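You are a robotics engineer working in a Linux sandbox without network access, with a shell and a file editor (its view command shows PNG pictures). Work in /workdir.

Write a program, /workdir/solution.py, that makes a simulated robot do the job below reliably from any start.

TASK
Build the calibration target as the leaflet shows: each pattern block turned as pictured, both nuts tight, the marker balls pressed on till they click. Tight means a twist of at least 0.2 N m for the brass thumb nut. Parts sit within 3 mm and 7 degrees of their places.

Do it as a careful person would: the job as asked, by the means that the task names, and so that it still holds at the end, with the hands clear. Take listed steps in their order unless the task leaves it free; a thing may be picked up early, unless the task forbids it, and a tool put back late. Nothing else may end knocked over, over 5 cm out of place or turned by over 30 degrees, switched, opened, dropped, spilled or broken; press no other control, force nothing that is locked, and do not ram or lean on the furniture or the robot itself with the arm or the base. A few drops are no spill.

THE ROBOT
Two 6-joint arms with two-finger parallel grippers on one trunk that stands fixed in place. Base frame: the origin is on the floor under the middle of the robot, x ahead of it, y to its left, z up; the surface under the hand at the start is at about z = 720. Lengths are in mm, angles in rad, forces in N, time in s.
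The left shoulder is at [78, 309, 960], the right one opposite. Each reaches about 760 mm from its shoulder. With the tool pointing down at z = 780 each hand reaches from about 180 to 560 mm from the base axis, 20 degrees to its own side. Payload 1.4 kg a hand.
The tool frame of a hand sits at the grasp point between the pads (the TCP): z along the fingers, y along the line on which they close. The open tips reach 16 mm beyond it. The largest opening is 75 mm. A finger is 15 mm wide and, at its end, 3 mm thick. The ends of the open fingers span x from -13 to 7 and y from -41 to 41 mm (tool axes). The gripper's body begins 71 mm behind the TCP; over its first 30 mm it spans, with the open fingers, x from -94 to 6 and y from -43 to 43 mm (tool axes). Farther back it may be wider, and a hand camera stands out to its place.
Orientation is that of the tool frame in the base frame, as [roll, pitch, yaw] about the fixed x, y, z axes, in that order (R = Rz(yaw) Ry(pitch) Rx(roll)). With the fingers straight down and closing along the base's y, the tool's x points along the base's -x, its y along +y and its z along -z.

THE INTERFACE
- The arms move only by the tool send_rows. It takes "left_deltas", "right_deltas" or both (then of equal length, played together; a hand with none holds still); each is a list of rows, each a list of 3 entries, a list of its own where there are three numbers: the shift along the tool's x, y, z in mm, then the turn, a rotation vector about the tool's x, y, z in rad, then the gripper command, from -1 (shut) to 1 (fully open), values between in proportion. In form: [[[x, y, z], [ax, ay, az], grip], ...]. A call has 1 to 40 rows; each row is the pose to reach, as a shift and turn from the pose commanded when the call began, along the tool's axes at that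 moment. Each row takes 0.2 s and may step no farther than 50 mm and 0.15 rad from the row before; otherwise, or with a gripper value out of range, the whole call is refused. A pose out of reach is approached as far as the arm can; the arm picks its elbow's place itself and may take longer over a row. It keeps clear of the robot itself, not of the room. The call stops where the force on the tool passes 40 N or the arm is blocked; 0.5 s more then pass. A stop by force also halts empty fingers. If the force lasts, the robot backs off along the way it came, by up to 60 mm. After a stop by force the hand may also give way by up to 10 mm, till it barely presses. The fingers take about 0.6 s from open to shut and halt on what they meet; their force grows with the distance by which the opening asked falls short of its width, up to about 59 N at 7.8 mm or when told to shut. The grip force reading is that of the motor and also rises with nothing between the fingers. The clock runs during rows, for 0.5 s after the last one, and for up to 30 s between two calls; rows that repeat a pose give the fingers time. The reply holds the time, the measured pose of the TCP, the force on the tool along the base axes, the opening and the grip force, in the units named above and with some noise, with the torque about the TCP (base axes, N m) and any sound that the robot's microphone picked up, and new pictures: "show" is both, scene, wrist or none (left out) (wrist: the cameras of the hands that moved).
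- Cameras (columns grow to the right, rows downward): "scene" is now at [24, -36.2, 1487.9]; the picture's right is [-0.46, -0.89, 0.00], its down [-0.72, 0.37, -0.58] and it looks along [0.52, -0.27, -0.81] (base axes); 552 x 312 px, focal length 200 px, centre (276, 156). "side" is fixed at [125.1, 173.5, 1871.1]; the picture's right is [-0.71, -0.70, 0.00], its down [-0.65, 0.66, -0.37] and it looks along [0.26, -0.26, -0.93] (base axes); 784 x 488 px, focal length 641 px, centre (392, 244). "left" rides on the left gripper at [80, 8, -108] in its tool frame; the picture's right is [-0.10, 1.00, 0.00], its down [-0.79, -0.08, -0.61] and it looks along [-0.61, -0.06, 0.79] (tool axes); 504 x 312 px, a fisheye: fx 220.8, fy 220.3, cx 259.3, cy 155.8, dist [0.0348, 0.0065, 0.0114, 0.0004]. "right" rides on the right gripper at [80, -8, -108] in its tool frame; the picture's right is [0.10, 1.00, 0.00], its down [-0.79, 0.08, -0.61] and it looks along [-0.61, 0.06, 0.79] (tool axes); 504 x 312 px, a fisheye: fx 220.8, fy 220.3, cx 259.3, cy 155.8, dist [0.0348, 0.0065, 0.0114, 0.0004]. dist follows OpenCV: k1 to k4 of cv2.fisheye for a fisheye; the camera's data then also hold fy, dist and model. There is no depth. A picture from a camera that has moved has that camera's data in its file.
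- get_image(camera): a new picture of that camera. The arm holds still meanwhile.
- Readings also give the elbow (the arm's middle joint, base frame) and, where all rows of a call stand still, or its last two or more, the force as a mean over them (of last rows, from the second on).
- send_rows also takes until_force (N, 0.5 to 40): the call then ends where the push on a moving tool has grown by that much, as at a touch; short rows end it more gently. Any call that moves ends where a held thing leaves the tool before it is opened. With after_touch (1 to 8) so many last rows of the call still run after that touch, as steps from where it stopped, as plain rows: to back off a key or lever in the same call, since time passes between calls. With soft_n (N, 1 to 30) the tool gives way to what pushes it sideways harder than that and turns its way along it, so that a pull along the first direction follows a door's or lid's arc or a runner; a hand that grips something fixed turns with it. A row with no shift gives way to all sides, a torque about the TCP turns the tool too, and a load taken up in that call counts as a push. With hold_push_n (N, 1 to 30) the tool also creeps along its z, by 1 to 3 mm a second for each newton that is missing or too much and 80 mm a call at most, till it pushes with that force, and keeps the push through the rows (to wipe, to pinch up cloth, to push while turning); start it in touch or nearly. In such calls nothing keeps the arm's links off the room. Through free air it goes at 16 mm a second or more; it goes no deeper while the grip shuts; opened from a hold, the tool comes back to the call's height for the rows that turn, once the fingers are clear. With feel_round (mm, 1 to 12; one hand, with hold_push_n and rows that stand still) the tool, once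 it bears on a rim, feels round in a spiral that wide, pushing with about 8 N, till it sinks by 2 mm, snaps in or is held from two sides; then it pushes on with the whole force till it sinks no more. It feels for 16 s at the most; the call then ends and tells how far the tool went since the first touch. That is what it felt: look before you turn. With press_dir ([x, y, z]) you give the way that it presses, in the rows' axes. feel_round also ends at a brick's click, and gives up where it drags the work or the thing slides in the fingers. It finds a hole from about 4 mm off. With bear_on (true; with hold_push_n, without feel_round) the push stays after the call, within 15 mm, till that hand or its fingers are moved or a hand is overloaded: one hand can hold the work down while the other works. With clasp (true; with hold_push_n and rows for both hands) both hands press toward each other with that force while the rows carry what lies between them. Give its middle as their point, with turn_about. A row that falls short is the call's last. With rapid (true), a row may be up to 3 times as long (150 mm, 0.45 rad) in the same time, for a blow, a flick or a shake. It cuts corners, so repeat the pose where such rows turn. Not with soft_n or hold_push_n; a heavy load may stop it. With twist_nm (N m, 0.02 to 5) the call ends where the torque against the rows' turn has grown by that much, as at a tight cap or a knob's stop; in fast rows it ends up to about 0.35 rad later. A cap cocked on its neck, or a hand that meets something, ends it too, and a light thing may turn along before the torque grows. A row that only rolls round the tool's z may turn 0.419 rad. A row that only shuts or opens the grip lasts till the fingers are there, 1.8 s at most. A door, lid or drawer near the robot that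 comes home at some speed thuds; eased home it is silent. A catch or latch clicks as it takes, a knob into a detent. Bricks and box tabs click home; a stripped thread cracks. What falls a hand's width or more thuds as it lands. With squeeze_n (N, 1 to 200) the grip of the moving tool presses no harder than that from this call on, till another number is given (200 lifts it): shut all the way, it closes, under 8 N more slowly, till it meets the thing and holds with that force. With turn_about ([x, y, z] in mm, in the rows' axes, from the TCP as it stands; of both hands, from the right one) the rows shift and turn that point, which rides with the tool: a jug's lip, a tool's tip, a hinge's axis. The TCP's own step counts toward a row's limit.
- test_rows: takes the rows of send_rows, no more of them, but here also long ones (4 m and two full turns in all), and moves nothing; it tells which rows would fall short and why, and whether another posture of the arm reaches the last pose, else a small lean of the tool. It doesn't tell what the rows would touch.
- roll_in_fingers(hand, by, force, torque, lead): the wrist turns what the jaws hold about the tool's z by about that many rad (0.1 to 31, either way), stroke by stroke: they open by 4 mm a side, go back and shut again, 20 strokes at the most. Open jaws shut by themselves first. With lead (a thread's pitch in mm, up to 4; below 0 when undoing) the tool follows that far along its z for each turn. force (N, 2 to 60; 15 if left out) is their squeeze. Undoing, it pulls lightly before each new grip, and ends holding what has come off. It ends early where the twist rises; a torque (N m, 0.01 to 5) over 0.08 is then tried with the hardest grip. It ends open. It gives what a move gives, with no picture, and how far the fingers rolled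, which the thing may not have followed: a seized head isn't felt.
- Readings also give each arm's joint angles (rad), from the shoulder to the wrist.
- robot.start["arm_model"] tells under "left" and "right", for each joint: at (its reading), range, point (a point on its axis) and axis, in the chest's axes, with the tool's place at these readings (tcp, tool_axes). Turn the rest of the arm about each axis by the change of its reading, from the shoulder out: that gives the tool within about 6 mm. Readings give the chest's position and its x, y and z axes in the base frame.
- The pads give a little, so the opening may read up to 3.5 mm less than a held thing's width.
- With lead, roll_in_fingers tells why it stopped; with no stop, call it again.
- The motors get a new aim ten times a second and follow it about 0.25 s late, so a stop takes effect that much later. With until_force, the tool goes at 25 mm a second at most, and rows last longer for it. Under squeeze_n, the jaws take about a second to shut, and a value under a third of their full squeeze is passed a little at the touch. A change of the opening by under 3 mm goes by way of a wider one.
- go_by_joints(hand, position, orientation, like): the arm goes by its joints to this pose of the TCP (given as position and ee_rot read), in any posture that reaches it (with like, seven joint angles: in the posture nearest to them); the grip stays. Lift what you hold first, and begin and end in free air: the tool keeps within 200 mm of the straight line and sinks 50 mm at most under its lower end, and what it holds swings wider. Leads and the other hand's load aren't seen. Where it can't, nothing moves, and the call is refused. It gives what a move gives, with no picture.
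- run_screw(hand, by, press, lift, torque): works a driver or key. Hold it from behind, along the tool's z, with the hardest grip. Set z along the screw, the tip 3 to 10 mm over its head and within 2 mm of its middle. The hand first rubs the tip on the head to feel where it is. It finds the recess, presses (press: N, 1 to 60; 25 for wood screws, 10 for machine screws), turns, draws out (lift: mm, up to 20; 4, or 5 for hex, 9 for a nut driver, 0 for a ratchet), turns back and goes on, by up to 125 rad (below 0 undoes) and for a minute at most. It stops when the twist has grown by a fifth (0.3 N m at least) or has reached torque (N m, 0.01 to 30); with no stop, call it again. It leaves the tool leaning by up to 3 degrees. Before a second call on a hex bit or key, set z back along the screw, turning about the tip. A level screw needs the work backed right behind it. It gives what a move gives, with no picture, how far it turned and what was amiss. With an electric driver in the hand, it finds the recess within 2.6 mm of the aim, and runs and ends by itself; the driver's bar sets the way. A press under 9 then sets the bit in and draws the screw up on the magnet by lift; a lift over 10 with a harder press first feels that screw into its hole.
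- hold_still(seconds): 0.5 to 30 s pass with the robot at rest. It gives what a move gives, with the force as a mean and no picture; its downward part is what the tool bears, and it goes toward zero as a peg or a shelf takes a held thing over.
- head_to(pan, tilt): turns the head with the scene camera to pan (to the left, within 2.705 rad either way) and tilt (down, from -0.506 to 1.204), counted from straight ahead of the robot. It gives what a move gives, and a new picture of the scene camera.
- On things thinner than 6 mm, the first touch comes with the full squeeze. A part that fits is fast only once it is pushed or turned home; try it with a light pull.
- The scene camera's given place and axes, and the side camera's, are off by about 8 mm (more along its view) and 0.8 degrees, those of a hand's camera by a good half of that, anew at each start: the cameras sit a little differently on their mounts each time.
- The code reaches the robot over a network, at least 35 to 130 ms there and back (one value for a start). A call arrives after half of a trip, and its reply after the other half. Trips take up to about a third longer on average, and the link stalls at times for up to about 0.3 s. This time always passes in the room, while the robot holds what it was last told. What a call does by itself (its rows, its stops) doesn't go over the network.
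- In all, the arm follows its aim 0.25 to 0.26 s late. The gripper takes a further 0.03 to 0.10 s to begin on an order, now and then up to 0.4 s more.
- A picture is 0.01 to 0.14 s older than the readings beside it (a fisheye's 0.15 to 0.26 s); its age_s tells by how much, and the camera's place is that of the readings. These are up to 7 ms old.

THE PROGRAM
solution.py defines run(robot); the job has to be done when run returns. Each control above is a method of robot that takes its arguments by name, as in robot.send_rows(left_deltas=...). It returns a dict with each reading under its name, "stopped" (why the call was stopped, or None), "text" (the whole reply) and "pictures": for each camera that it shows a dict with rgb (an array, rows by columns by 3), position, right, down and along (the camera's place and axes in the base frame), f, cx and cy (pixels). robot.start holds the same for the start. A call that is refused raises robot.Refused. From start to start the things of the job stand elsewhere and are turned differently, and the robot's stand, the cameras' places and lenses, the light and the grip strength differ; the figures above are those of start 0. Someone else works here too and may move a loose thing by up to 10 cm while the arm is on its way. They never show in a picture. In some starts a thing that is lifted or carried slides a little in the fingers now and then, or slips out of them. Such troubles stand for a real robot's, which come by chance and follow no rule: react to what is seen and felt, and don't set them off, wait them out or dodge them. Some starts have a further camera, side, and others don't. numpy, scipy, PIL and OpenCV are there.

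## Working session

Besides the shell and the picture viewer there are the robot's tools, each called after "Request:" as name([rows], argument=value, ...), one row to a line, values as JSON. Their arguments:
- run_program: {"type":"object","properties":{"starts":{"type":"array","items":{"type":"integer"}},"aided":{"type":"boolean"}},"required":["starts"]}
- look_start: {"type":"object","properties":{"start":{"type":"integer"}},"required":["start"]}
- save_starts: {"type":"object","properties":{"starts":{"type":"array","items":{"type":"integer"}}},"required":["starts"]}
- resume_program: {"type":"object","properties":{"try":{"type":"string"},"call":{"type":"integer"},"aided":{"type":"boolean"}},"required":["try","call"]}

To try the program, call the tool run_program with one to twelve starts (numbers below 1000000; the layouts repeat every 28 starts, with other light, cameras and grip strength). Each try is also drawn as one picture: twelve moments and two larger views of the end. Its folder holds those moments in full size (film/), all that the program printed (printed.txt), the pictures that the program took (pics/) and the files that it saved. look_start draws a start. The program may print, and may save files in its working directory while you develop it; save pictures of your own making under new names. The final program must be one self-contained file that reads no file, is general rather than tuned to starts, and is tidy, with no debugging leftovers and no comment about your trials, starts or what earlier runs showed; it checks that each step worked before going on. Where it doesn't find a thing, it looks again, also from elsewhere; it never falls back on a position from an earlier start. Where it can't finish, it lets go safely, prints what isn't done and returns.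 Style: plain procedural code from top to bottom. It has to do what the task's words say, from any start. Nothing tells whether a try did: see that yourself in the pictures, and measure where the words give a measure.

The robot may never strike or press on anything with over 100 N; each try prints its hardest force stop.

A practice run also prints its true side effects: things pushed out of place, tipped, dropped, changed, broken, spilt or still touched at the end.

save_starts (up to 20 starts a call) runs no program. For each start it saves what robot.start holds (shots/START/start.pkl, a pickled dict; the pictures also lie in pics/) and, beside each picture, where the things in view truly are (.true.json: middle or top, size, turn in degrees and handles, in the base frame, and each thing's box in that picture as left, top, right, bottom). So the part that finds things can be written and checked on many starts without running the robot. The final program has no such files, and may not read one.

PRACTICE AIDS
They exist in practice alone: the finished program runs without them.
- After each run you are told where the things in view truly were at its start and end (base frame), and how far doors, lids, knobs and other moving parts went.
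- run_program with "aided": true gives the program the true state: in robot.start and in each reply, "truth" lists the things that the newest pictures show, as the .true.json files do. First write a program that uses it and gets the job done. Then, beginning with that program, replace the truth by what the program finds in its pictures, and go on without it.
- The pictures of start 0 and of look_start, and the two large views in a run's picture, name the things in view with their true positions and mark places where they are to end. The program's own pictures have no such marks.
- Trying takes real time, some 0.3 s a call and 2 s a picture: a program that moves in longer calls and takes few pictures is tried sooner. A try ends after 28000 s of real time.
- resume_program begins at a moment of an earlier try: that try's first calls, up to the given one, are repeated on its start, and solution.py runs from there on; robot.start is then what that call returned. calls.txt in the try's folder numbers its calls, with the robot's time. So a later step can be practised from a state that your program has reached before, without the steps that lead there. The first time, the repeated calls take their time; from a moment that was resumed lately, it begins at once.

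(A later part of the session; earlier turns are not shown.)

```bash
cd /workdir && cat src/i_survey.py src/f_see.py
```

```text
# ---------------------------------------------------------------- finding the kit

TOUR = [(220, 940, -0.1, 0, 0), (420, 910, -0.1, 0, 0.15), (430, 900, 0.2, 0.9, 0.15), (540, 900, 0.4, 0.8, 0.5),
        (520, 900, 0.5, 0, 0.5), (510, 900, 0.6, -0.9, 0.4), (400, 900, 0.5, 0, 0.1), (280, 910, 0.7, 0, 0)]
SECOND_TOUR = [(240, 920, 0.5, 0.7, -0.1), (400, 920, 0.7, 0, 0.15), (500, 920, 0.2, -0.2, 0.4),
               (480, 920, -0.15, 0.3, 0.3), (330, 920, -0.2, 0, 0)]


def tour(stations):
    """Views from both hands at a row of lookouts."""
    views = []
    for arm, station in product(job.arms.values(), stations):
        travel(arm, lookout(arm, *station))
        views.append(look(arm))
    return views


def head_view(pan, tilt):
    for arm in job.arms.values():
        park(arm)
    return make_view(job.robot.head_to(pan=pan, tilt=tilt)["pictures"]["scene"])


def find_landmark(thing, overviews, views):
    """Picks out the plate or rack in the overviews and confirms it in the hands' views, which calibrates the arms."""
    before = job.errors.copy(), job.doubt.copy(), thing.local
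    for _, T in candidates(overviews, thing.shapes, np.radians(range(-90, 90, 5)))[:3]:
        note_landmark(thing, T, *((12, 0.03) if thing is job.plate else (20, 0.06)))
        order = sorted(views, key=lambda view: -len(visible_edges(locate(view), T, thing.shapes, []).P))[:12]
        missed = [view for view in order if not see_landmark(view, thing)]
        missed = [view for view in missed if not see_landmark(view, thing)]
        if len(order) - len(missed) >= (8 if thing is job.plate else 3):
            note_landmark(thing, on_table(*job.errors[SLOT[thing.kind]]), 0, 0)
            return True
        job.errors, job.doubt, thing.local = before[0].copy(), before[1].copy(), before[2]
    return False


def regain(thing, overview=None, views=None):
    """Finds the plate or rack wherever it lies."""
    overview, views = overview or head_view(0.0, 1.05), views or tour(TOUR)
    if not (find_landmark(thing, [overview], views) or find_landmark(thing, [head_view(0.3, 0.85)], views)
            or find_landmark(thing, views, views)):
        raise Setback(f"the {thing.kind} isn't to be found")


def read_rack(views):
    """Notes the balls in the rack and which post stands in which holder."""
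    slots = [place_of(job.rack) @ shift([0, k * RACK_PITCH, RACK_TOP]) for k in range(-2, 3)]
    posts = [new_thing("post", colour) for colour, _, _ in SOCKETS]
    match = np.zeros((len(slots), len(posts)))
    for (i, slot), (j, post) in product(enumerate(slots), enumerate(posts)):
        T = slot @ shift(X * RACK_ROW)
        match[i, j] = sum(see_part(view, post, T, SEATED).share for view in nearest_views(views, T @ shift(Z * 40), 4))
    dbg('rack', (match * 10).round().tolist())
    for i, j in zip(*linear_sum_assignment(-match)):
        put(posts[j], slots[i] @ shift(X * RACK_ROW), job.rack)
        put(new_thing("ball", "pearl"), slots[i] @ shift(-X * RACK_ROW), job.rack)


def find_kit():
    """Finds the plate, the rack and the loose parts."""
    overview, views = head_view(0.0, 1.05), tour(TOUR)
    for arm in job.arms.values():
        calibrate_mount(arm, [view for view in views if view.arm is arm][1:7:2])
    job.plate, job.rack = new_thing("plate", "plate"), new_thing("rack", "wood")
    for thing in (job.plate, job.rack):
        regain(thing, overview, views)
    job.keep_off.append((place_of(job.plate), LEAFLET))
    views = [locate(view) for view in views]
    read_rack(views)
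    seats = [seat for seat in leaflet_steps() if seat.kind not in ("post", "ball")]
    seats.sort(key=lambda seat: (["bar", "block", "level", "nut"].index(seat.kind), seat.colour == "white"))
    missing = [thing for thing in [new_thing(seat.kind, seat.colour) for seat in seats] if not search(views, thing)]
    if missing:
        views = tour(SECOND_TOUR)
        for thing in missing:
            search(views, thing)
    covered = np.concatenate([apply(T, corners_of(shapes)) for T, shapes in bodies_but()])
    job.kit_span = covered[:, 1].min(), covered[:, 1].max()


def close_views(p):
    """Views of a place from nearby and from several sides."""
    arm = min(job.arms.values(), key=lambda arm: reach_of(arm.name, shift(p)))
    arm.opening, heights, views = 75.0, relief(bodies_but(), 18), []
    for turn in (-0.9, 0, 0.9):
        heading = bearing(arm.name, p) + turn
        tools = [tool_pose([*p[:2], TABLE + height], heading, tilt) @ shift(-X * ahead)
                 for height, ahead, tilt in product((110, 140, 180), (0, -40, -80), (0.1, 0.3, 0.5, 0.7))]
        clear = (T for T in tools if strain(arm, T) < 3 and headroom(heights, T, np.r_[finger_cloud(75), HAND_CLOUD]) > 18)
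        for tool in islice(clear, 1):
            travel(arm, tool)
            views.append(look_round(arm))
    return views


def lose(thing, upright):
    """Notes that a part isn't where it was, and whether it can be trusted to be still upright."""
    thing.last, thing.on, thing.local, thing.upright = place_of(thing), None, None, thing.upright and upright


def search_near(thing):
    """Looks for a lost part round its last place. One that may have tumbled is viewed again where it has got to."""
    p = apply(thing.last, thing.shapes[0].centre)
    views = close_views(p)
    if thing.upright and views and search(views, thing, square(thing.last, 200)):
        return True
    if not search_fallen(views, thing, p, 160):
        return False
    found = apply(thing.local, thing.shapes[0].centre)
    if norm((found - p)[:2]) < 40:
        return True
    lose(thing, False)
    return search_fallen((close_views(found) + views)[:4], thing, found, 30)


def search_table(thing, stations):
    views = tour(stations)
    if not (search(views, thing) or search_fallen(views, thing, [450, 0], 600)):
        return False
    if not thing.upright or lean_of(thing.local) > 0.3:
        lose(thing, False)
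        if not search_near(thing):
            put(thing, thing.last)
    return True


def find_again(seat):
    """Looks for a part that has gone: first round the place where it was last, then over the whole table.
    It may have dropped into its seat."""
    thing, kind = seat.part, KINDS[seat.kind]
    must(thing.last is not None and search_near(thing) or search_table(thing, SECOND_TOUR) or search_table(thing, TOUR),
         f"the {thing.colour} {thing.kind} isn't to be found")
    local, middle = inv(place_of(seat)) @ thing.local, thing.shapes[0].centre
    thing.upright = lean_of(local) < 0.3
    off = norm(apply(local, middle) - middle - Z * kind.rest) + 12 * lean_of(local)
    dbg('FOUND', thing.kind, show(thing.local), 'off', round(off, 1))
    if off < 4.5 and abs(wrap(kind.alike * yaw_of(local))) < 0.2 * kind.alike:
        put(thing, place_of(seat), job.plate)
        seat.filled = thing.kind != "ball" or clicked()


def clicked():
    """Whether the last that was heard of a ball is that it snapped on."""
    return job.sounds.rfind("snap") > job.sounds.rfind("pop")
# ---------------------------------------------------------------- looking

def look(arm):
    view = make_view(listen(job.robot.get_image(camera=arm.name))["pictures"][arm.name])
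    view.arm, view.joints, view.gap = arm, arm.joints, arm.gap
    return locate(view)


def locate(view):
    """Gives a hand's view its pose, as the arm's errors are now estimated."""
    view.pose = true_pose(view.arm.name, view.joints, job.errors) @ view.arm.mount
    view.fingers = finger_bodies(inv(view.arm.mount), view.gap)
    return view


def bodies_but(*left_out):
    return [(place_of(t), t.shapes) for t in job.things
            if t.local is not None and not any(t is other for other in left_out)]


def calibrate_mount(arm, views):
    """Finds the camera's place on the hand from the outlines of the open fingers."""
    shapes = [part for side in FINGERS for part in moved_shapes(FINGERS[side], Y * side * arm.gap / 2)]
    nominal = twist(CAMERA_MOUNT[arm.name])
    views = [Record(**{**vars(view), "pose": nominal, "fingers": []}) for view in views]
    fit = fit_body(views, np.eye(4), shapes, [], np.diag([4, 4, 4, 0.005, 0.005, 0.005]) ** 2, (18, 12, 8, 5, 3, 2, 2))
    arm.mount = inv(fit.pose) @ nominal


def sighting(view, thing, errors, play=0.0):
    """The plate's or rack's pose in a camera's frame, as the estimated errors have it."""
    camera = true_pose(view.arm.name, view.joints + play, errors) @ view.arm.mount
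    return inv(camera) @ on_table(*errors[SLOT[thing.kind]])


def sighting_doubt(view, thing, seen):
    """A sighting's miss, its Jacobian by the estimated errors, and its covariance from the joints' play."""
    H = slopes(lambda e: untwist(inv(seen) @ sighting(view, thing, e)), job.errors)
    G = slopes(lambda play: untwist(inv(seen) @ sighting(view, thing, job.errors, play)), np.zeros(6)) * JOINT_PLAY
    return untwist(inv(seen) @ sighting(view, thing, job.errors)), H, G @ G.T + np.diag([0.3] * 3 + [0.001] * 3) ** 2


def loosen(thing, distance, turn):
    """Allows for the plate or rack having moved."""
    slot = SLOT[thing.kind]
    job.doubt[slot, slot] += np.diag([distance, distance, turn]) ** 2


def learn_from(view, thing, fit):
    """Kalman update of the arm's errors and the landmark's place."""
    seen = inv(view.pose) @ fit.pose
    miss, H, noise = sighting_doubt(view, thing, seen)
    total = H @ job.doubt @ H.T + noise + 2 * np.linalg.inv(fit.info + 1e-6 * np.eye(6))
    gain = job.doubt @ H.T @ np.linalg.inv(total)
    job.errors = job.errors - gain @ miss
    job.doubt = job.doubt - gain @ total @ gain.T
    take_readings(job.reply)
    fit.pose = locate(view).pose @ seen


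def best_fit(view, prior, shapes, others, spread):
    """Fits a body from as many first guesses as the prior's spread calls for."""
    span = np.sqrt(np.trace(spread[:3, :3])) / norm((prior - view.pose)[:3, 3]) * view.focal[0]
    starts = likely_starts(view, prior, shapes, others, int(min(span, 60)), 4) if span > 9 else []
    return max((fit_body([view], prior, shapes, others, spread, start=T) for T in [prior] + starts),
               key=lambda fit: fit.count * fit.share)


def see_landmark(view, thing, learn=True, slack=0.0):
    """Fits the plate, or the rack with what stands in it, near where it is expected, give or take the slack.
    Tells whether it is there, or None if too little of it would show."""
    seen = sighting(view, thing, job.errors)
    _, H, noise = sighting_doubt(view, thing, seen)
    spread = 4 * (H @ job.doubt @ H.T + noise) + np.diag(slack * np.array([1, 1, 0.3, 0.001, 0.001, 0.005])) ** 2
    riders = [t for t in job.things if t.on is thing and thing.kind == "rack"]
    shapes = thing.shapes + [part for t in riders for part in moved_shapes(t.shapes, t.local[:3, 3])]
    fit = best_fit(view, locate(view).pose @ seen, shapes, bodies_but(thing, *riders), spread)
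    dbg('   ', thing.kind, '%.2f/%d' % (fit.share, fit.count), show(fit.pose), slack or '')
    if fit.share < 0.7 or fit.count < 60:
        return False if fit.sought > 100 else None
    if learn:
        loosen(thing, slack, slack / 200)
        learn_from(view, thing, fit)
    put(thing, fit.pose)
    return True


def note_landmark(thing, T, distance, turn):
    job.errors[SLOT[thing.kind]] = [*T[:2, 3], yaw_of(T)]
    loosen(thing, distance, turn)
    put(thing, on_table(*job.errors[SLOT[thing.kind]]))


def new_thing(kind, colour):
    shapes = {"plate": plate_shapes, "rack": rack_shapes}[kind]() if kind in SLOT else part_shapes(kind, colour)
    job.things.append(Record(kind=kind, colour=colour, shapes=shapes, footprint=cloud(shapes[:1], 12),
                             on=None, local=None, last=None, upright=True))
    return job.things[-1]


# How far a part may be from where it is expected: shifts along, then turns about two level axes and the vertical.
STANDING = np.array([6, 6, 2, 0.006, 0.006, 0.12])
SEATED = np.array([1, 1, 0.3, 0.002, 0.002, 0.02])
GRIPPED = np.array([1.5, 1, 1.5, 0.01, 0.01, 0.05])
RESTING = np.array([0.4, 0.4, 3, 0.03, 0.03, 0.02])
HELD = np.array([0.6, 1, 1, 0.02, 0.012, 0.02])
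SLID = np.array([2, 1, 4, 0.02, 0.1, 0.03])
FALLEN = np.array([3, 3, 3, 0.1, 0.1, 0.1])


def see_part(view, thing, prior, sizes, about=None):
    about = shift(prior[:3, 3]) if about is None else about
    fit = best_fit(view, prior, thing.shapes, bodies_but(thing), spread_about(about, prior, sizes))
    dbg('   ', thing.kind, '%.2f/%d' % (fit.share, fit.count), show(inv(about) @ fit.pose @ inv(prior) @ about))
    fit.good, fit.gone = fit.share > 0.5 and fit.count > 12, fit.share < 0.3 and fit.sought > 20
    return fit
```

```bash
cd /workdir && cat src/g_find.py src/g_g_fallen.py; cat src/a_geo.py
```

```text
# ---------------------------------------------------------------- searching the table

CELL = 2.0
WHOLE_TABLE = (150, 880, -660, 660)


def hue_and_strength(rgb):
    a, b = rgb[..., 0] - (rgb[..., 1] + rgb[..., 2]) / 2, (rgb[..., 1] - rgb[..., 2]) * 0.866
    return np.arctan2(b, a), np.hypot(a, b) / (rgb.max(-1) + 15)


def likeness(view, colour):
    """How much each pixel looks like a colour, from 0 to 1."""
    hue, strength = hue_and_strength(view.image)
    own_hue, own_strength = hue_and_strength(np.array(COLOURS[colour], float))
    light = view.image.max(-1)
    if own_strength > 0.2:
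        like = np.clip(2.5 * strength / own_strength - 0.5, 0, 1) * np.exp(-(wrap(hue - own_hue) / 0.3) ** 4)
        like *= np.clip(4 * light / (cv2.dilate(like * light, np.ones((13, 13))) + 1) - 1, 0, 1)
    else:
        around = cv2.medianBlur(np.where(light < 60, 128, light.clip(0, 255))[::4, ::4].astype(np.uint8), 17)
        ratio = light / np.clip(cv2.resize(around, light.shape[::-1]), 85, 255)
        like = np.clip((0.8 - ratio) / 0.3 if colour == "black" else (ratio - 1.04) / 0.15, 0, 1)
        like *= np.clip((0.45 - strength) / 0.2, 0, 1)
    return like.astype(np.float32)


def unhidden(view):
    """The mask of a view's usable pixels that the fingers don't hide."""
    if view.unhidden is not None:
        return view.unhidden
    rows, columns = view.free.shape
    grid = np.stack(np.meshgrid(np.arange(0, columns, 4), np.arange(0, rows, 4)), -1) + 1.5
    hidden = cast(view.pose, fingers_in(view), rays(view, grid.reshape(-1, 2)))[1].reshape(grid.shape[:2]) > 1
    view.unhidden = view.free * (1 - cv2.resize(cv2.dilate(hidden.astype(np.float32), np.ones((3, 3))), (columns, rows)))
    return view.unhidden


def table_map(views, colours, height, area):
    """The colours that the views show at a height over the table, as seen from straight above."""
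    cells = np.stack(np.meshgrid(np.arange(*area[:2], CELL), np.arange(*area[2:], CELL), indexing="ij"), -1)
    points = np.dstack([cells, np.full(cells.shape[:2], TABLE + height)])
    total, weights = np.zeros((len(colours),) + cells.shape[:2]), 0.02
    for view in views:
        Q = apply(inv(view.pose), points)
        uv = project(view, Q)
        weight = sample(unhidden(view), uv) * (300 / norm(Q)) ** 3
        total += [weight * sample(likeness(view, colour), uv) for colour in colours]
        weights = weights + weight
    return cells, (total / weights).astype(np.float32)


def stamp(shapes, lying):
    """A body seen from above: its colours, a kernel for each, and the height of what shows."""
    n = int(max(norm(apply(lying, part.centre)[:2]) + part.radius for part in shapes) / CELL) + 5
    span = np.arange(-n, n + 1) * CELL
    ways = np.array(list(product(span, span, [-1e4])))
    depth, colour, _ = cast(shift(Z * 1e4), [(lying, shapes)], ways / norm(ways)[:, None])
    height = 1e4 - np.median(depth[colour > 1])
    colour = colour.reshape(len(span), -1)
    near = cv2.dilate((colour > 1).astype(np.uint8), cv2.getStructuringElement(cv2.MORPH_ELLIPSE, (11, 11)))
    shown = [k for k in np.unique(colour) if k > 1 and (colour == k).sum() > 0.14 * (colour > 1).sum()]
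    kernels = [(colour == k) - near * (colour == k).sum() / near.sum() for k in shown]
    return [NAMES[k] for k in shown], [(k / np.sum(k * k)).astype(np.float32) for k in kernels], height


def candidates(views, shapes, yaws, area=WHOLE_TABLE, lying=np.eye(4), blur=1.0):
    """Scores and poses on the table at which the views look like a body, the best first."""
    colours, kernels, height = stamp(shapes, lying)
    cells, maps = table_map(views, colours, height, area)
    maps = [cv2.GaussianBlur(m, (0, 0), blur) for m in maps]
    best, best_yaw = np.zeros_like(maps[0]), np.zeros_like(maps[0])
    for yaw in yaws:
        turn = cv2.getRotationMatrix2D((len(kernels[0]) // 2,) * 2, np.degrees(yaw), 1)
        scores = [cv2.filter2D(m, -1, cv2.warpAffine(k, turn, k.shape), borderType=cv2.BORDER_CONSTANT)
                  for m, k in zip(maps, kernels)]
        score = np.maximum(scores, 0).prod(0) ** (1 / len(scores))
        best_yaw[score > best] = yaw
        best = np.maximum(best, score)
    peaks = np.argwhere((best >= cv2.dilate(best, np.ones((11, 11)))) & (best > 0.04))
    found = [(best[i, j], on_table(*cells[i, j], best_yaw[i, j]) @ lying) for i, j in peaks]
    return sorted(found, key=lambda entry: -entry[0])


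def square(T, half):
    x, y = T[:2, 3]
    return x - half, x + half, y - half, y + half


def nearest_views(views, T, count):
    """The nearest of the views that show a place."""
    showing = [view for view in views if sample(unhidden(view), project(view, apply(inv(view.pose), [T[:3, 3]])))[0] > 0.9]
    return sorted(showing, key=lambda view: norm((view.pose - T)[:3, 3]))[:count]


def search(views, thing, area=WHOLE_TABLE):
    """Looks for a part that stands on the table and notes where it is."""
    kind, taken, found = KINDS[thing.kind], relief(bodies_but(thing), 1), []
    yaws = np.arange(0, 2 * np.pi / kind.alike - 0.01, 6 / thing.shapes[0].radius)
    free = [(score, T) for score, T in candidates(views, thing.shapes, yaws, area) if headroom(taken, T, [Z]) > 0]
    for score, T in free[:3]:
        fits = [see_part(view, thing, T, STANDING) for view in nearest_views(views, shift(Z * 12) @ T, 2)]
        if fits and np.mean([fit.share for fit in fits]) > 0.55 and all(headroom(taken, fit.pose, [Z * 8]) > 0 for fit in fits):
            found.append((score * np.mean([fit.share for fit in fits]), max(fits, key=lambda fit: fit.share).pose))
    if found:
        put(thing, settled(max(found, key=lambda entry: entry[0])[1]))
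    dbg('search', thing.kind, thing.colour, [round(float(a), 2) for a, _ in found], found and show(thing.local))
    return bool(found)


# ---------------------------------------------------------------- finding a fallen part

DIRECTIONS = np.array([rz(2.4 * k) @ ry(np.arccos(1 - (k + 0.5) / 200)) for k in range(400)])
QUARTER_TURNS = Rotation.create_group("O").as_matrix()


def resemblance(view, colour):
    """Like likeness, but allowing that pale things look grey in the shade and that steel glints."""
    if colour not in ("table", "plate", "white", "pearl", "steel"):
        return likeness(view, colour)
    plain = np.clip((0.45 - hue_and_strength(view.image)[1]) / 0.2, 0, 1) * (1 - likeness(view, "black"))
    if colour == "steel":
        light = view.image.min(-1)
        return plain * np.clip(0.8 + cv2.morphologyEx(light, cv2.MORPH_TOPHAT, np.ones((5, 5))) / 25, 0, 2)
    bright = likeness(view, "white")
    return plain * (1 - 0.75 * bright if colour in ("table", "plate") else 0.8 + 0.2 * bright)


def evidence(view, shapes):
    """For each pixel, how much better each colour explains it than the known things do, and how far these are."""
    pixels = np.indices(view.free.shape)[::-1].reshape(2, -1).T
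    depth, known, _ = cast(view.pose, bodies_but() + fingers_in(view), rays(view, pixels))
    known = known.reshape(view.free.shape)
    explained = np.max([cv2.dilate(np.float32(known == k), np.ones((5, 5))) * resemblance(view, NAMES[k])
                        for k in np.unique(known)], 0)
    gains = np.zeros((len(NAMES),) + known.shape, np.float32)
    for k in {part.colour for part in shapes}:
        gains[k] = view.free * (resemblance(view, "steel" if NAMES[k] == "plate" else NAMES[k]) - explained)
        if NAMES[k] == "pearl":
            gains[k] -= cv2.GaussianBlur(gains[k].clip(0), (0, 0), 14)
    floor = relief([(place_of(base), base.shapes[:1]) for base in (job.plate, job.rack)], 1)
    return Record(view=view, gains=gains, depth=depth.reshape(known.shape), floor=floor)


def silhouette(shapes, direction, count):
    """Points spread over what shows of a body from a direction, their colours, and the area that each stands for."""
    local = corners_of(shapes) @ direction
    low, size = local.min(0), np.ptp(local, axis=0)
    spots = low + size * (np.arange(8 * count)[:, None] * [0.7548777, 0.5698403, 0] % 1) - Z * 1e4
    camera, ways = pose(direction, direction @ Z * 1e4), spots / norm(spots)[:, None]
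    depth, colour, owner = cast(camera, [(np.eye(4), shapes)], ways)
    hits = np.resize(np.flatnonzero(owner == 0), count)
    return apply(camera, ways[hits] * depth[hits, None]), colour[hits], size[0] * size[1] * np.mean(owner == 0)


def gain_at(clue, P, colours):
    """What a view says for points of these colours; nothing for those that it can't show."""
    Q = apply(inv(clue.view.pose), P)
    u, v = np.moveaxis(np.clip(project(clue.view, Q).round().astype(int), 0, np.array(clue.depth.shape[::-1]) - 1), -1, 0)
    return np.where(clearances(clue.floor, P) < -3, -1, clue.gains[colours, v, u] * (norm(Q) < clue.depth[v, u] + 2))


def anneal(clues, shapes, ground, near, reach):
    """Poses of its middle, near a place, in which a body explains the views' colours, by a random search that narrows down."""
    random, middle = np.random.default_rng(len(clues)), shapes[0].centre
    points, colours, areas = map(np.array, zip(*[silhouette(shapes, direction, 80) for direction in DIRECTIONS]))

    def merit(R, p):
        sides = [(np.einsum("nij,ni->nj", R, clue.view.pose[:3, 3] - p) @ DIRECTIONS[:, :, 2].T).argmax(1) for clue in clues]
        return sum(areas[k] * gain_at(clue, (points[k] - middle) @ R.transpose(0, 2, 1) + p[:, None], colours[k]).mean(1)
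                   for clue, k in zip(clues, sides))

    spots = [*near[:2], TABLE] + random.uniform([-reach, -reach, 0], [reach, reach, 140], (400000, 3))
    spots = spots[clearances(ground, spots) < 25]
    odds = np.maximum(sum(gain_at(clue, spots, shapes[0].colour) for clue in clues), 0.01) ** 6
    p = random.choice(spots, 120, p=odds / odds.sum())
    R = Rotation.random(len(p), random).as_matrix()
    for spread in np.geomspace(8, 0.4, 24):
        steps = random.normal(0, spread, (2, len(p), 20, 3)) * np.linspace(0, 1, 20)[:, None]
        turns = Rotation.from_rotvec(steps[0].reshape(-1, 3) / 12).as_matrix().reshape(len(p), 20, 3, 3)
        turns[:, 1:5] = turns[:, 1:5] @ random.choice(QUARTER_TURNS, (len(p), 4))
        R, p = (R[:, None] @ turns).reshape(-1, 3, 3), (p[:, None] + steps[1]).reshape(-1, 3)
        merits = merit(R, p)
        best = merits.reshape(-1, 20).argmax(1) + np.arange(0, len(p), 20)
        best = best[np.argsort(-merits[best])[:len(best) - 4]]
        R, p = R[best], p[best]
    return [pose(*best) for best in zip(R, p)]


def explains(clue, shapes, T):
    """The area over which a body at T explains a view, less that where it contradicts it."""
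    eye = (inv(T) @ clue.view.pose)[:3, 3] - shapes[0].centre
    points, colours, area = silhouette(shapes, rz(np.arctan2(eye[1], eye[0])) @ ry(np.arccos(eye[2] / norm(eye))), 1500)
    return area * gain_at(clue, apply(T, points), colours).mean()


def search_fallen(views, thing, near, reach):
    """Looks for a lost part that may lie any way up and on anything, and notes where it is."""
    if len(views) < 2:
        return False
    model, others = Record(kind=thing.kind, shapes=thing.shapes + MARKS.get(thing.kind, [])), bodies_but()
    clues, middle, starts, found = [evidence(view, model.shapes) for view in views], shift(model.shapes[0].centre), [], []
    for T in anneal(clues, model.shapes, relief(others, 12), near, reach):
        if len(starts) < 8 and all(norm(apply(T - other, Z * 30)) > 6 for other in starts):
            starts.append(T)
    guesses = [(T @ pose(rx(flip)), FALLEN, 1) for T in starts for flip in (0, np.pi)]
    for T, sizes, odds in guesses + [(pose(rz(yaw_of(T)), T[:3, 3]), STANDING, 1.04) for T in starts]:
        T = fit_body(views, T @ inv(middle), model.shapes, others, spread_about(T, T @ inv(middle), sizes), (4, 3, 3)).pose
        fits = [see_part(view, model, T, SEATED) for view in views]
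        share = np.average([fit.share for fit in fits], weights=[fit.sought + 1 for fit in fits])
        area = sum(explains(clue, model.shapes, fit.pose) for clue, fit in zip(clues, fits))
        if share > 0.55 and area > 100:
            found.append((area * (0.5 + share) * odds, T))
    dbg('fallen', thing.kind, *['%.0f/%.0f' % (m, np.degrees(lean_of(T))) for m, T in sorted(found, key=lambda f: -f[0])[:8]], found and show(max(found, key=lambda f: f[0])[1] @ middle)[:3])
    if found:
        T = max(found, key=lambda entry: entry[0])[1]
        put(thing, resting(thing, T @ pose(rz(np.arctan2(T[2, 1], T[2, 0]))) if KINDS[thing.kind].alike > 4 else T))
    return bool(found)


def resting(thing, T):
    """A part's pose, made exactly upright on the table if it nearly is."""
    return settled(T) if np.abs(apply(T - settled(T), corners_of(thing.shapes))).max() < 6 else T


"""Builds the calibration target with two soft arms, guided by the cameras on their hands.

Lengths are in mm and angles in rad. A pose is a 4 x 4 matrix in the base frame; a thing's
frame lies in the middle of its underside.
"""
from functools import cache
from itertools import combinations, islice, product
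from types import SimpleNamespace as Record

import cv2
import numpy as np
from scipy.linalg import block_diag
from scipy.optimize import linear_sum_assignment
from scipy.spatial import ConvexHull
from scipy.spatial.transform import Rotation

TABLE = 720.0
SIDE = {"left": 1.0, "right": -1.0}
X, Y, Z = np.eye(3)
job = Record()


class Setback(Exception):
    """A step didn't work and has to be begun again."""


def must(worked, what):
    if not worked:
        raise Setback(what)


# ---------------------------------------------------------------- poses

def rx(a):
    c, s = np.cos(a), np.sin(a)
    return np.array([[1, 0, 0], [0, c, -s], [0, s, c]])


def ry(a):
    c, s = np.cos(a), np.sin(a)
    return np.array([[c, 0, s], [0, 1, 0], [-s, 0, c]])


def rz(a):
    c, s = np.cos(a), np.sin(a)
    return np.array([[c, -s, 0], [s, c, 0], [0, 0, 1]])


def pose(R, p=(0, 0, 0)):
    T = np.eye(4)
    T[:3, :3] = R
    T[:3, 3] = p
    return T


def shift(p):
    return pose(np.eye(3), p)


def on_table(x, y, yaw):
    return pose(rz(yaw), [x, y, TABLE])


def inv(T):
    return pose(T[:3, :3].T, -T[:3, :3].T @ T[:3, 3])


def apply(T, P):
    return np.asarray(P, float) @ T[:3, :3].T + T[:3, 3]


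def twist(v):
    return pose(cv2.Rodrigues(np.array(v[3:], float))[0], v[:3])


def untwist(T):
    return np.r_[T[:3, 3], Rotation.from_matrix(T[:3, :3]).as_rotvec()]


def yaw_of(T):
    return np.arctan2(T[1, 0] - T[0, 1], T[0, 0] + T[1, 1])


def settled(T):
    return on_table(*T[:2, 3], yaw_of(T))


def lean_of(T):
    return np.arccos(np.clip(T[2, 2], -1, 1))


def wrap(a):
    return (a + np.pi) % (2 * np.pi) - np.pi


def norm(v):
    return np.linalg.norm(v, axis=-1)


def slopes(f, x, step=1e-4):
    """Jacobian of f at x."""
    base = f(x)
    return np.array([(f(x + step * e) - base) / step for e in np.eye(len(x))]).T


def spread_about(F, T, sizes):
    """The covariance, in the frame T, of independent shifts and turns along the axes of the frame F."""
    G = slopes(lambda v: untwist(inv(T) @ F @ twist(v) @ inv(F) @ T), np.zeros(6)) * sizes
    return G @ G.T


# ---------------------------------------------------------------- the arms' geometry

UPPER_ARM, FOREARM, WRIST = 264.0, np.hypot(245.0, 60.0), 74.0
FOREARM_BEND = np.arctan2(60.0, 245.0)
WRIST_TO_TOOL = np.array([44.0, 0, 166.3])
JOINT_LOW = np.array([-2.55, -1.536, 0.24, -1.536, -1.536, -2.059])
JOINT_HIGH = np.array([2.55, 2.059, 3.054, 1.536, 1.536, 2.059])
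DOWN = np.diag([-1.0, 1.0, -1.0])


def shoulder(hand):
    return np.array([60.0, 300 * SIDE[hand], 960.0])


def forward(hand, q):
    pitch, fore = q[1] + q[2] + q[3], q[1] + q[2] - FOREARM_BEND
    out = 20 + UPPER_ARM * np.sin(q[1]) + FOREARM * np.sin(fore) + WRIST * np.sin(pitch)
    up = UPPER_ARM * np.cos(q[1]) + FOREARM * np.cos(fore) + WRIST * np.cos(pitch)
    R = rz(q[0]) @ ry(pitch - np.pi) @ rx(q[4]) @ rz(q[5]) @ DOWN
    return pose(R, shoulder(hand) + rz(q[0]) @ [out, 0, up] + R @ WRIST_TO_TOOL)


def backward(hand, T):
    """Joint angles for a tool pose; out of reach, the elbow comes out straight."""
    R = T[:3, :3]
    w = T[:3, 3] - R @ WRIST_TO_TOOL - shoulder(hand)
    swing = np.arctan2(w[1], w[0])
    M = rz(-swing) @ R @ DOWN
    lean = np.arctan2(M[0, 2], M[2, 2])
    out, up = np.hypot(w[0], w[1]) - 20 + WRIST * np.sin(lean), w[2] + WRIST * np.cos(lean)
    bend = np.arccos(np.clip((out ** 2 + up ** 2 - UPPER_ARM ** 2 - FOREARM ** 2) / (2 * UPPER_ARM * FOREARM), -1, 1))
    upper = np.arctan2(out, up) - np.arctan2(FOREARM * np.sin(bend), UPPER_ARM + FOREARM * np.cos(bend))
    elbow = bend + FOREARM_BEND
    return np.array([swing, upper, elbow, lean + np.pi - upper - elbow,
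                     -np.arcsin(np.clip(M[1, 2], -1, 1)), np.arctan2(M[1, 0], M[1, 1])])


def room_to_move(q):
    """How far (rad) a posture is from the joints' ends and from a straight elbow."""
    return min((q - JOINT_LOW).min(), (JOINT_HIGH - q).min(), (q[2] - FOREARM_BEND) / 4)


def tool_pose(p, heading, tilt):
    """The tool at p, its fingers tilted from straight down toward the heading."""
    return pose(rz(heading) @ ry(-tilt) @ DOWN, p)


def heading_of(tool):
    return np.arctan2(-tool[0, 1], tool[1, 1])


def bearing(hand, p):
    return np.arctan2(p[1] - shoulder(hand)[1], p[0] - shoulder(hand)[0])
```

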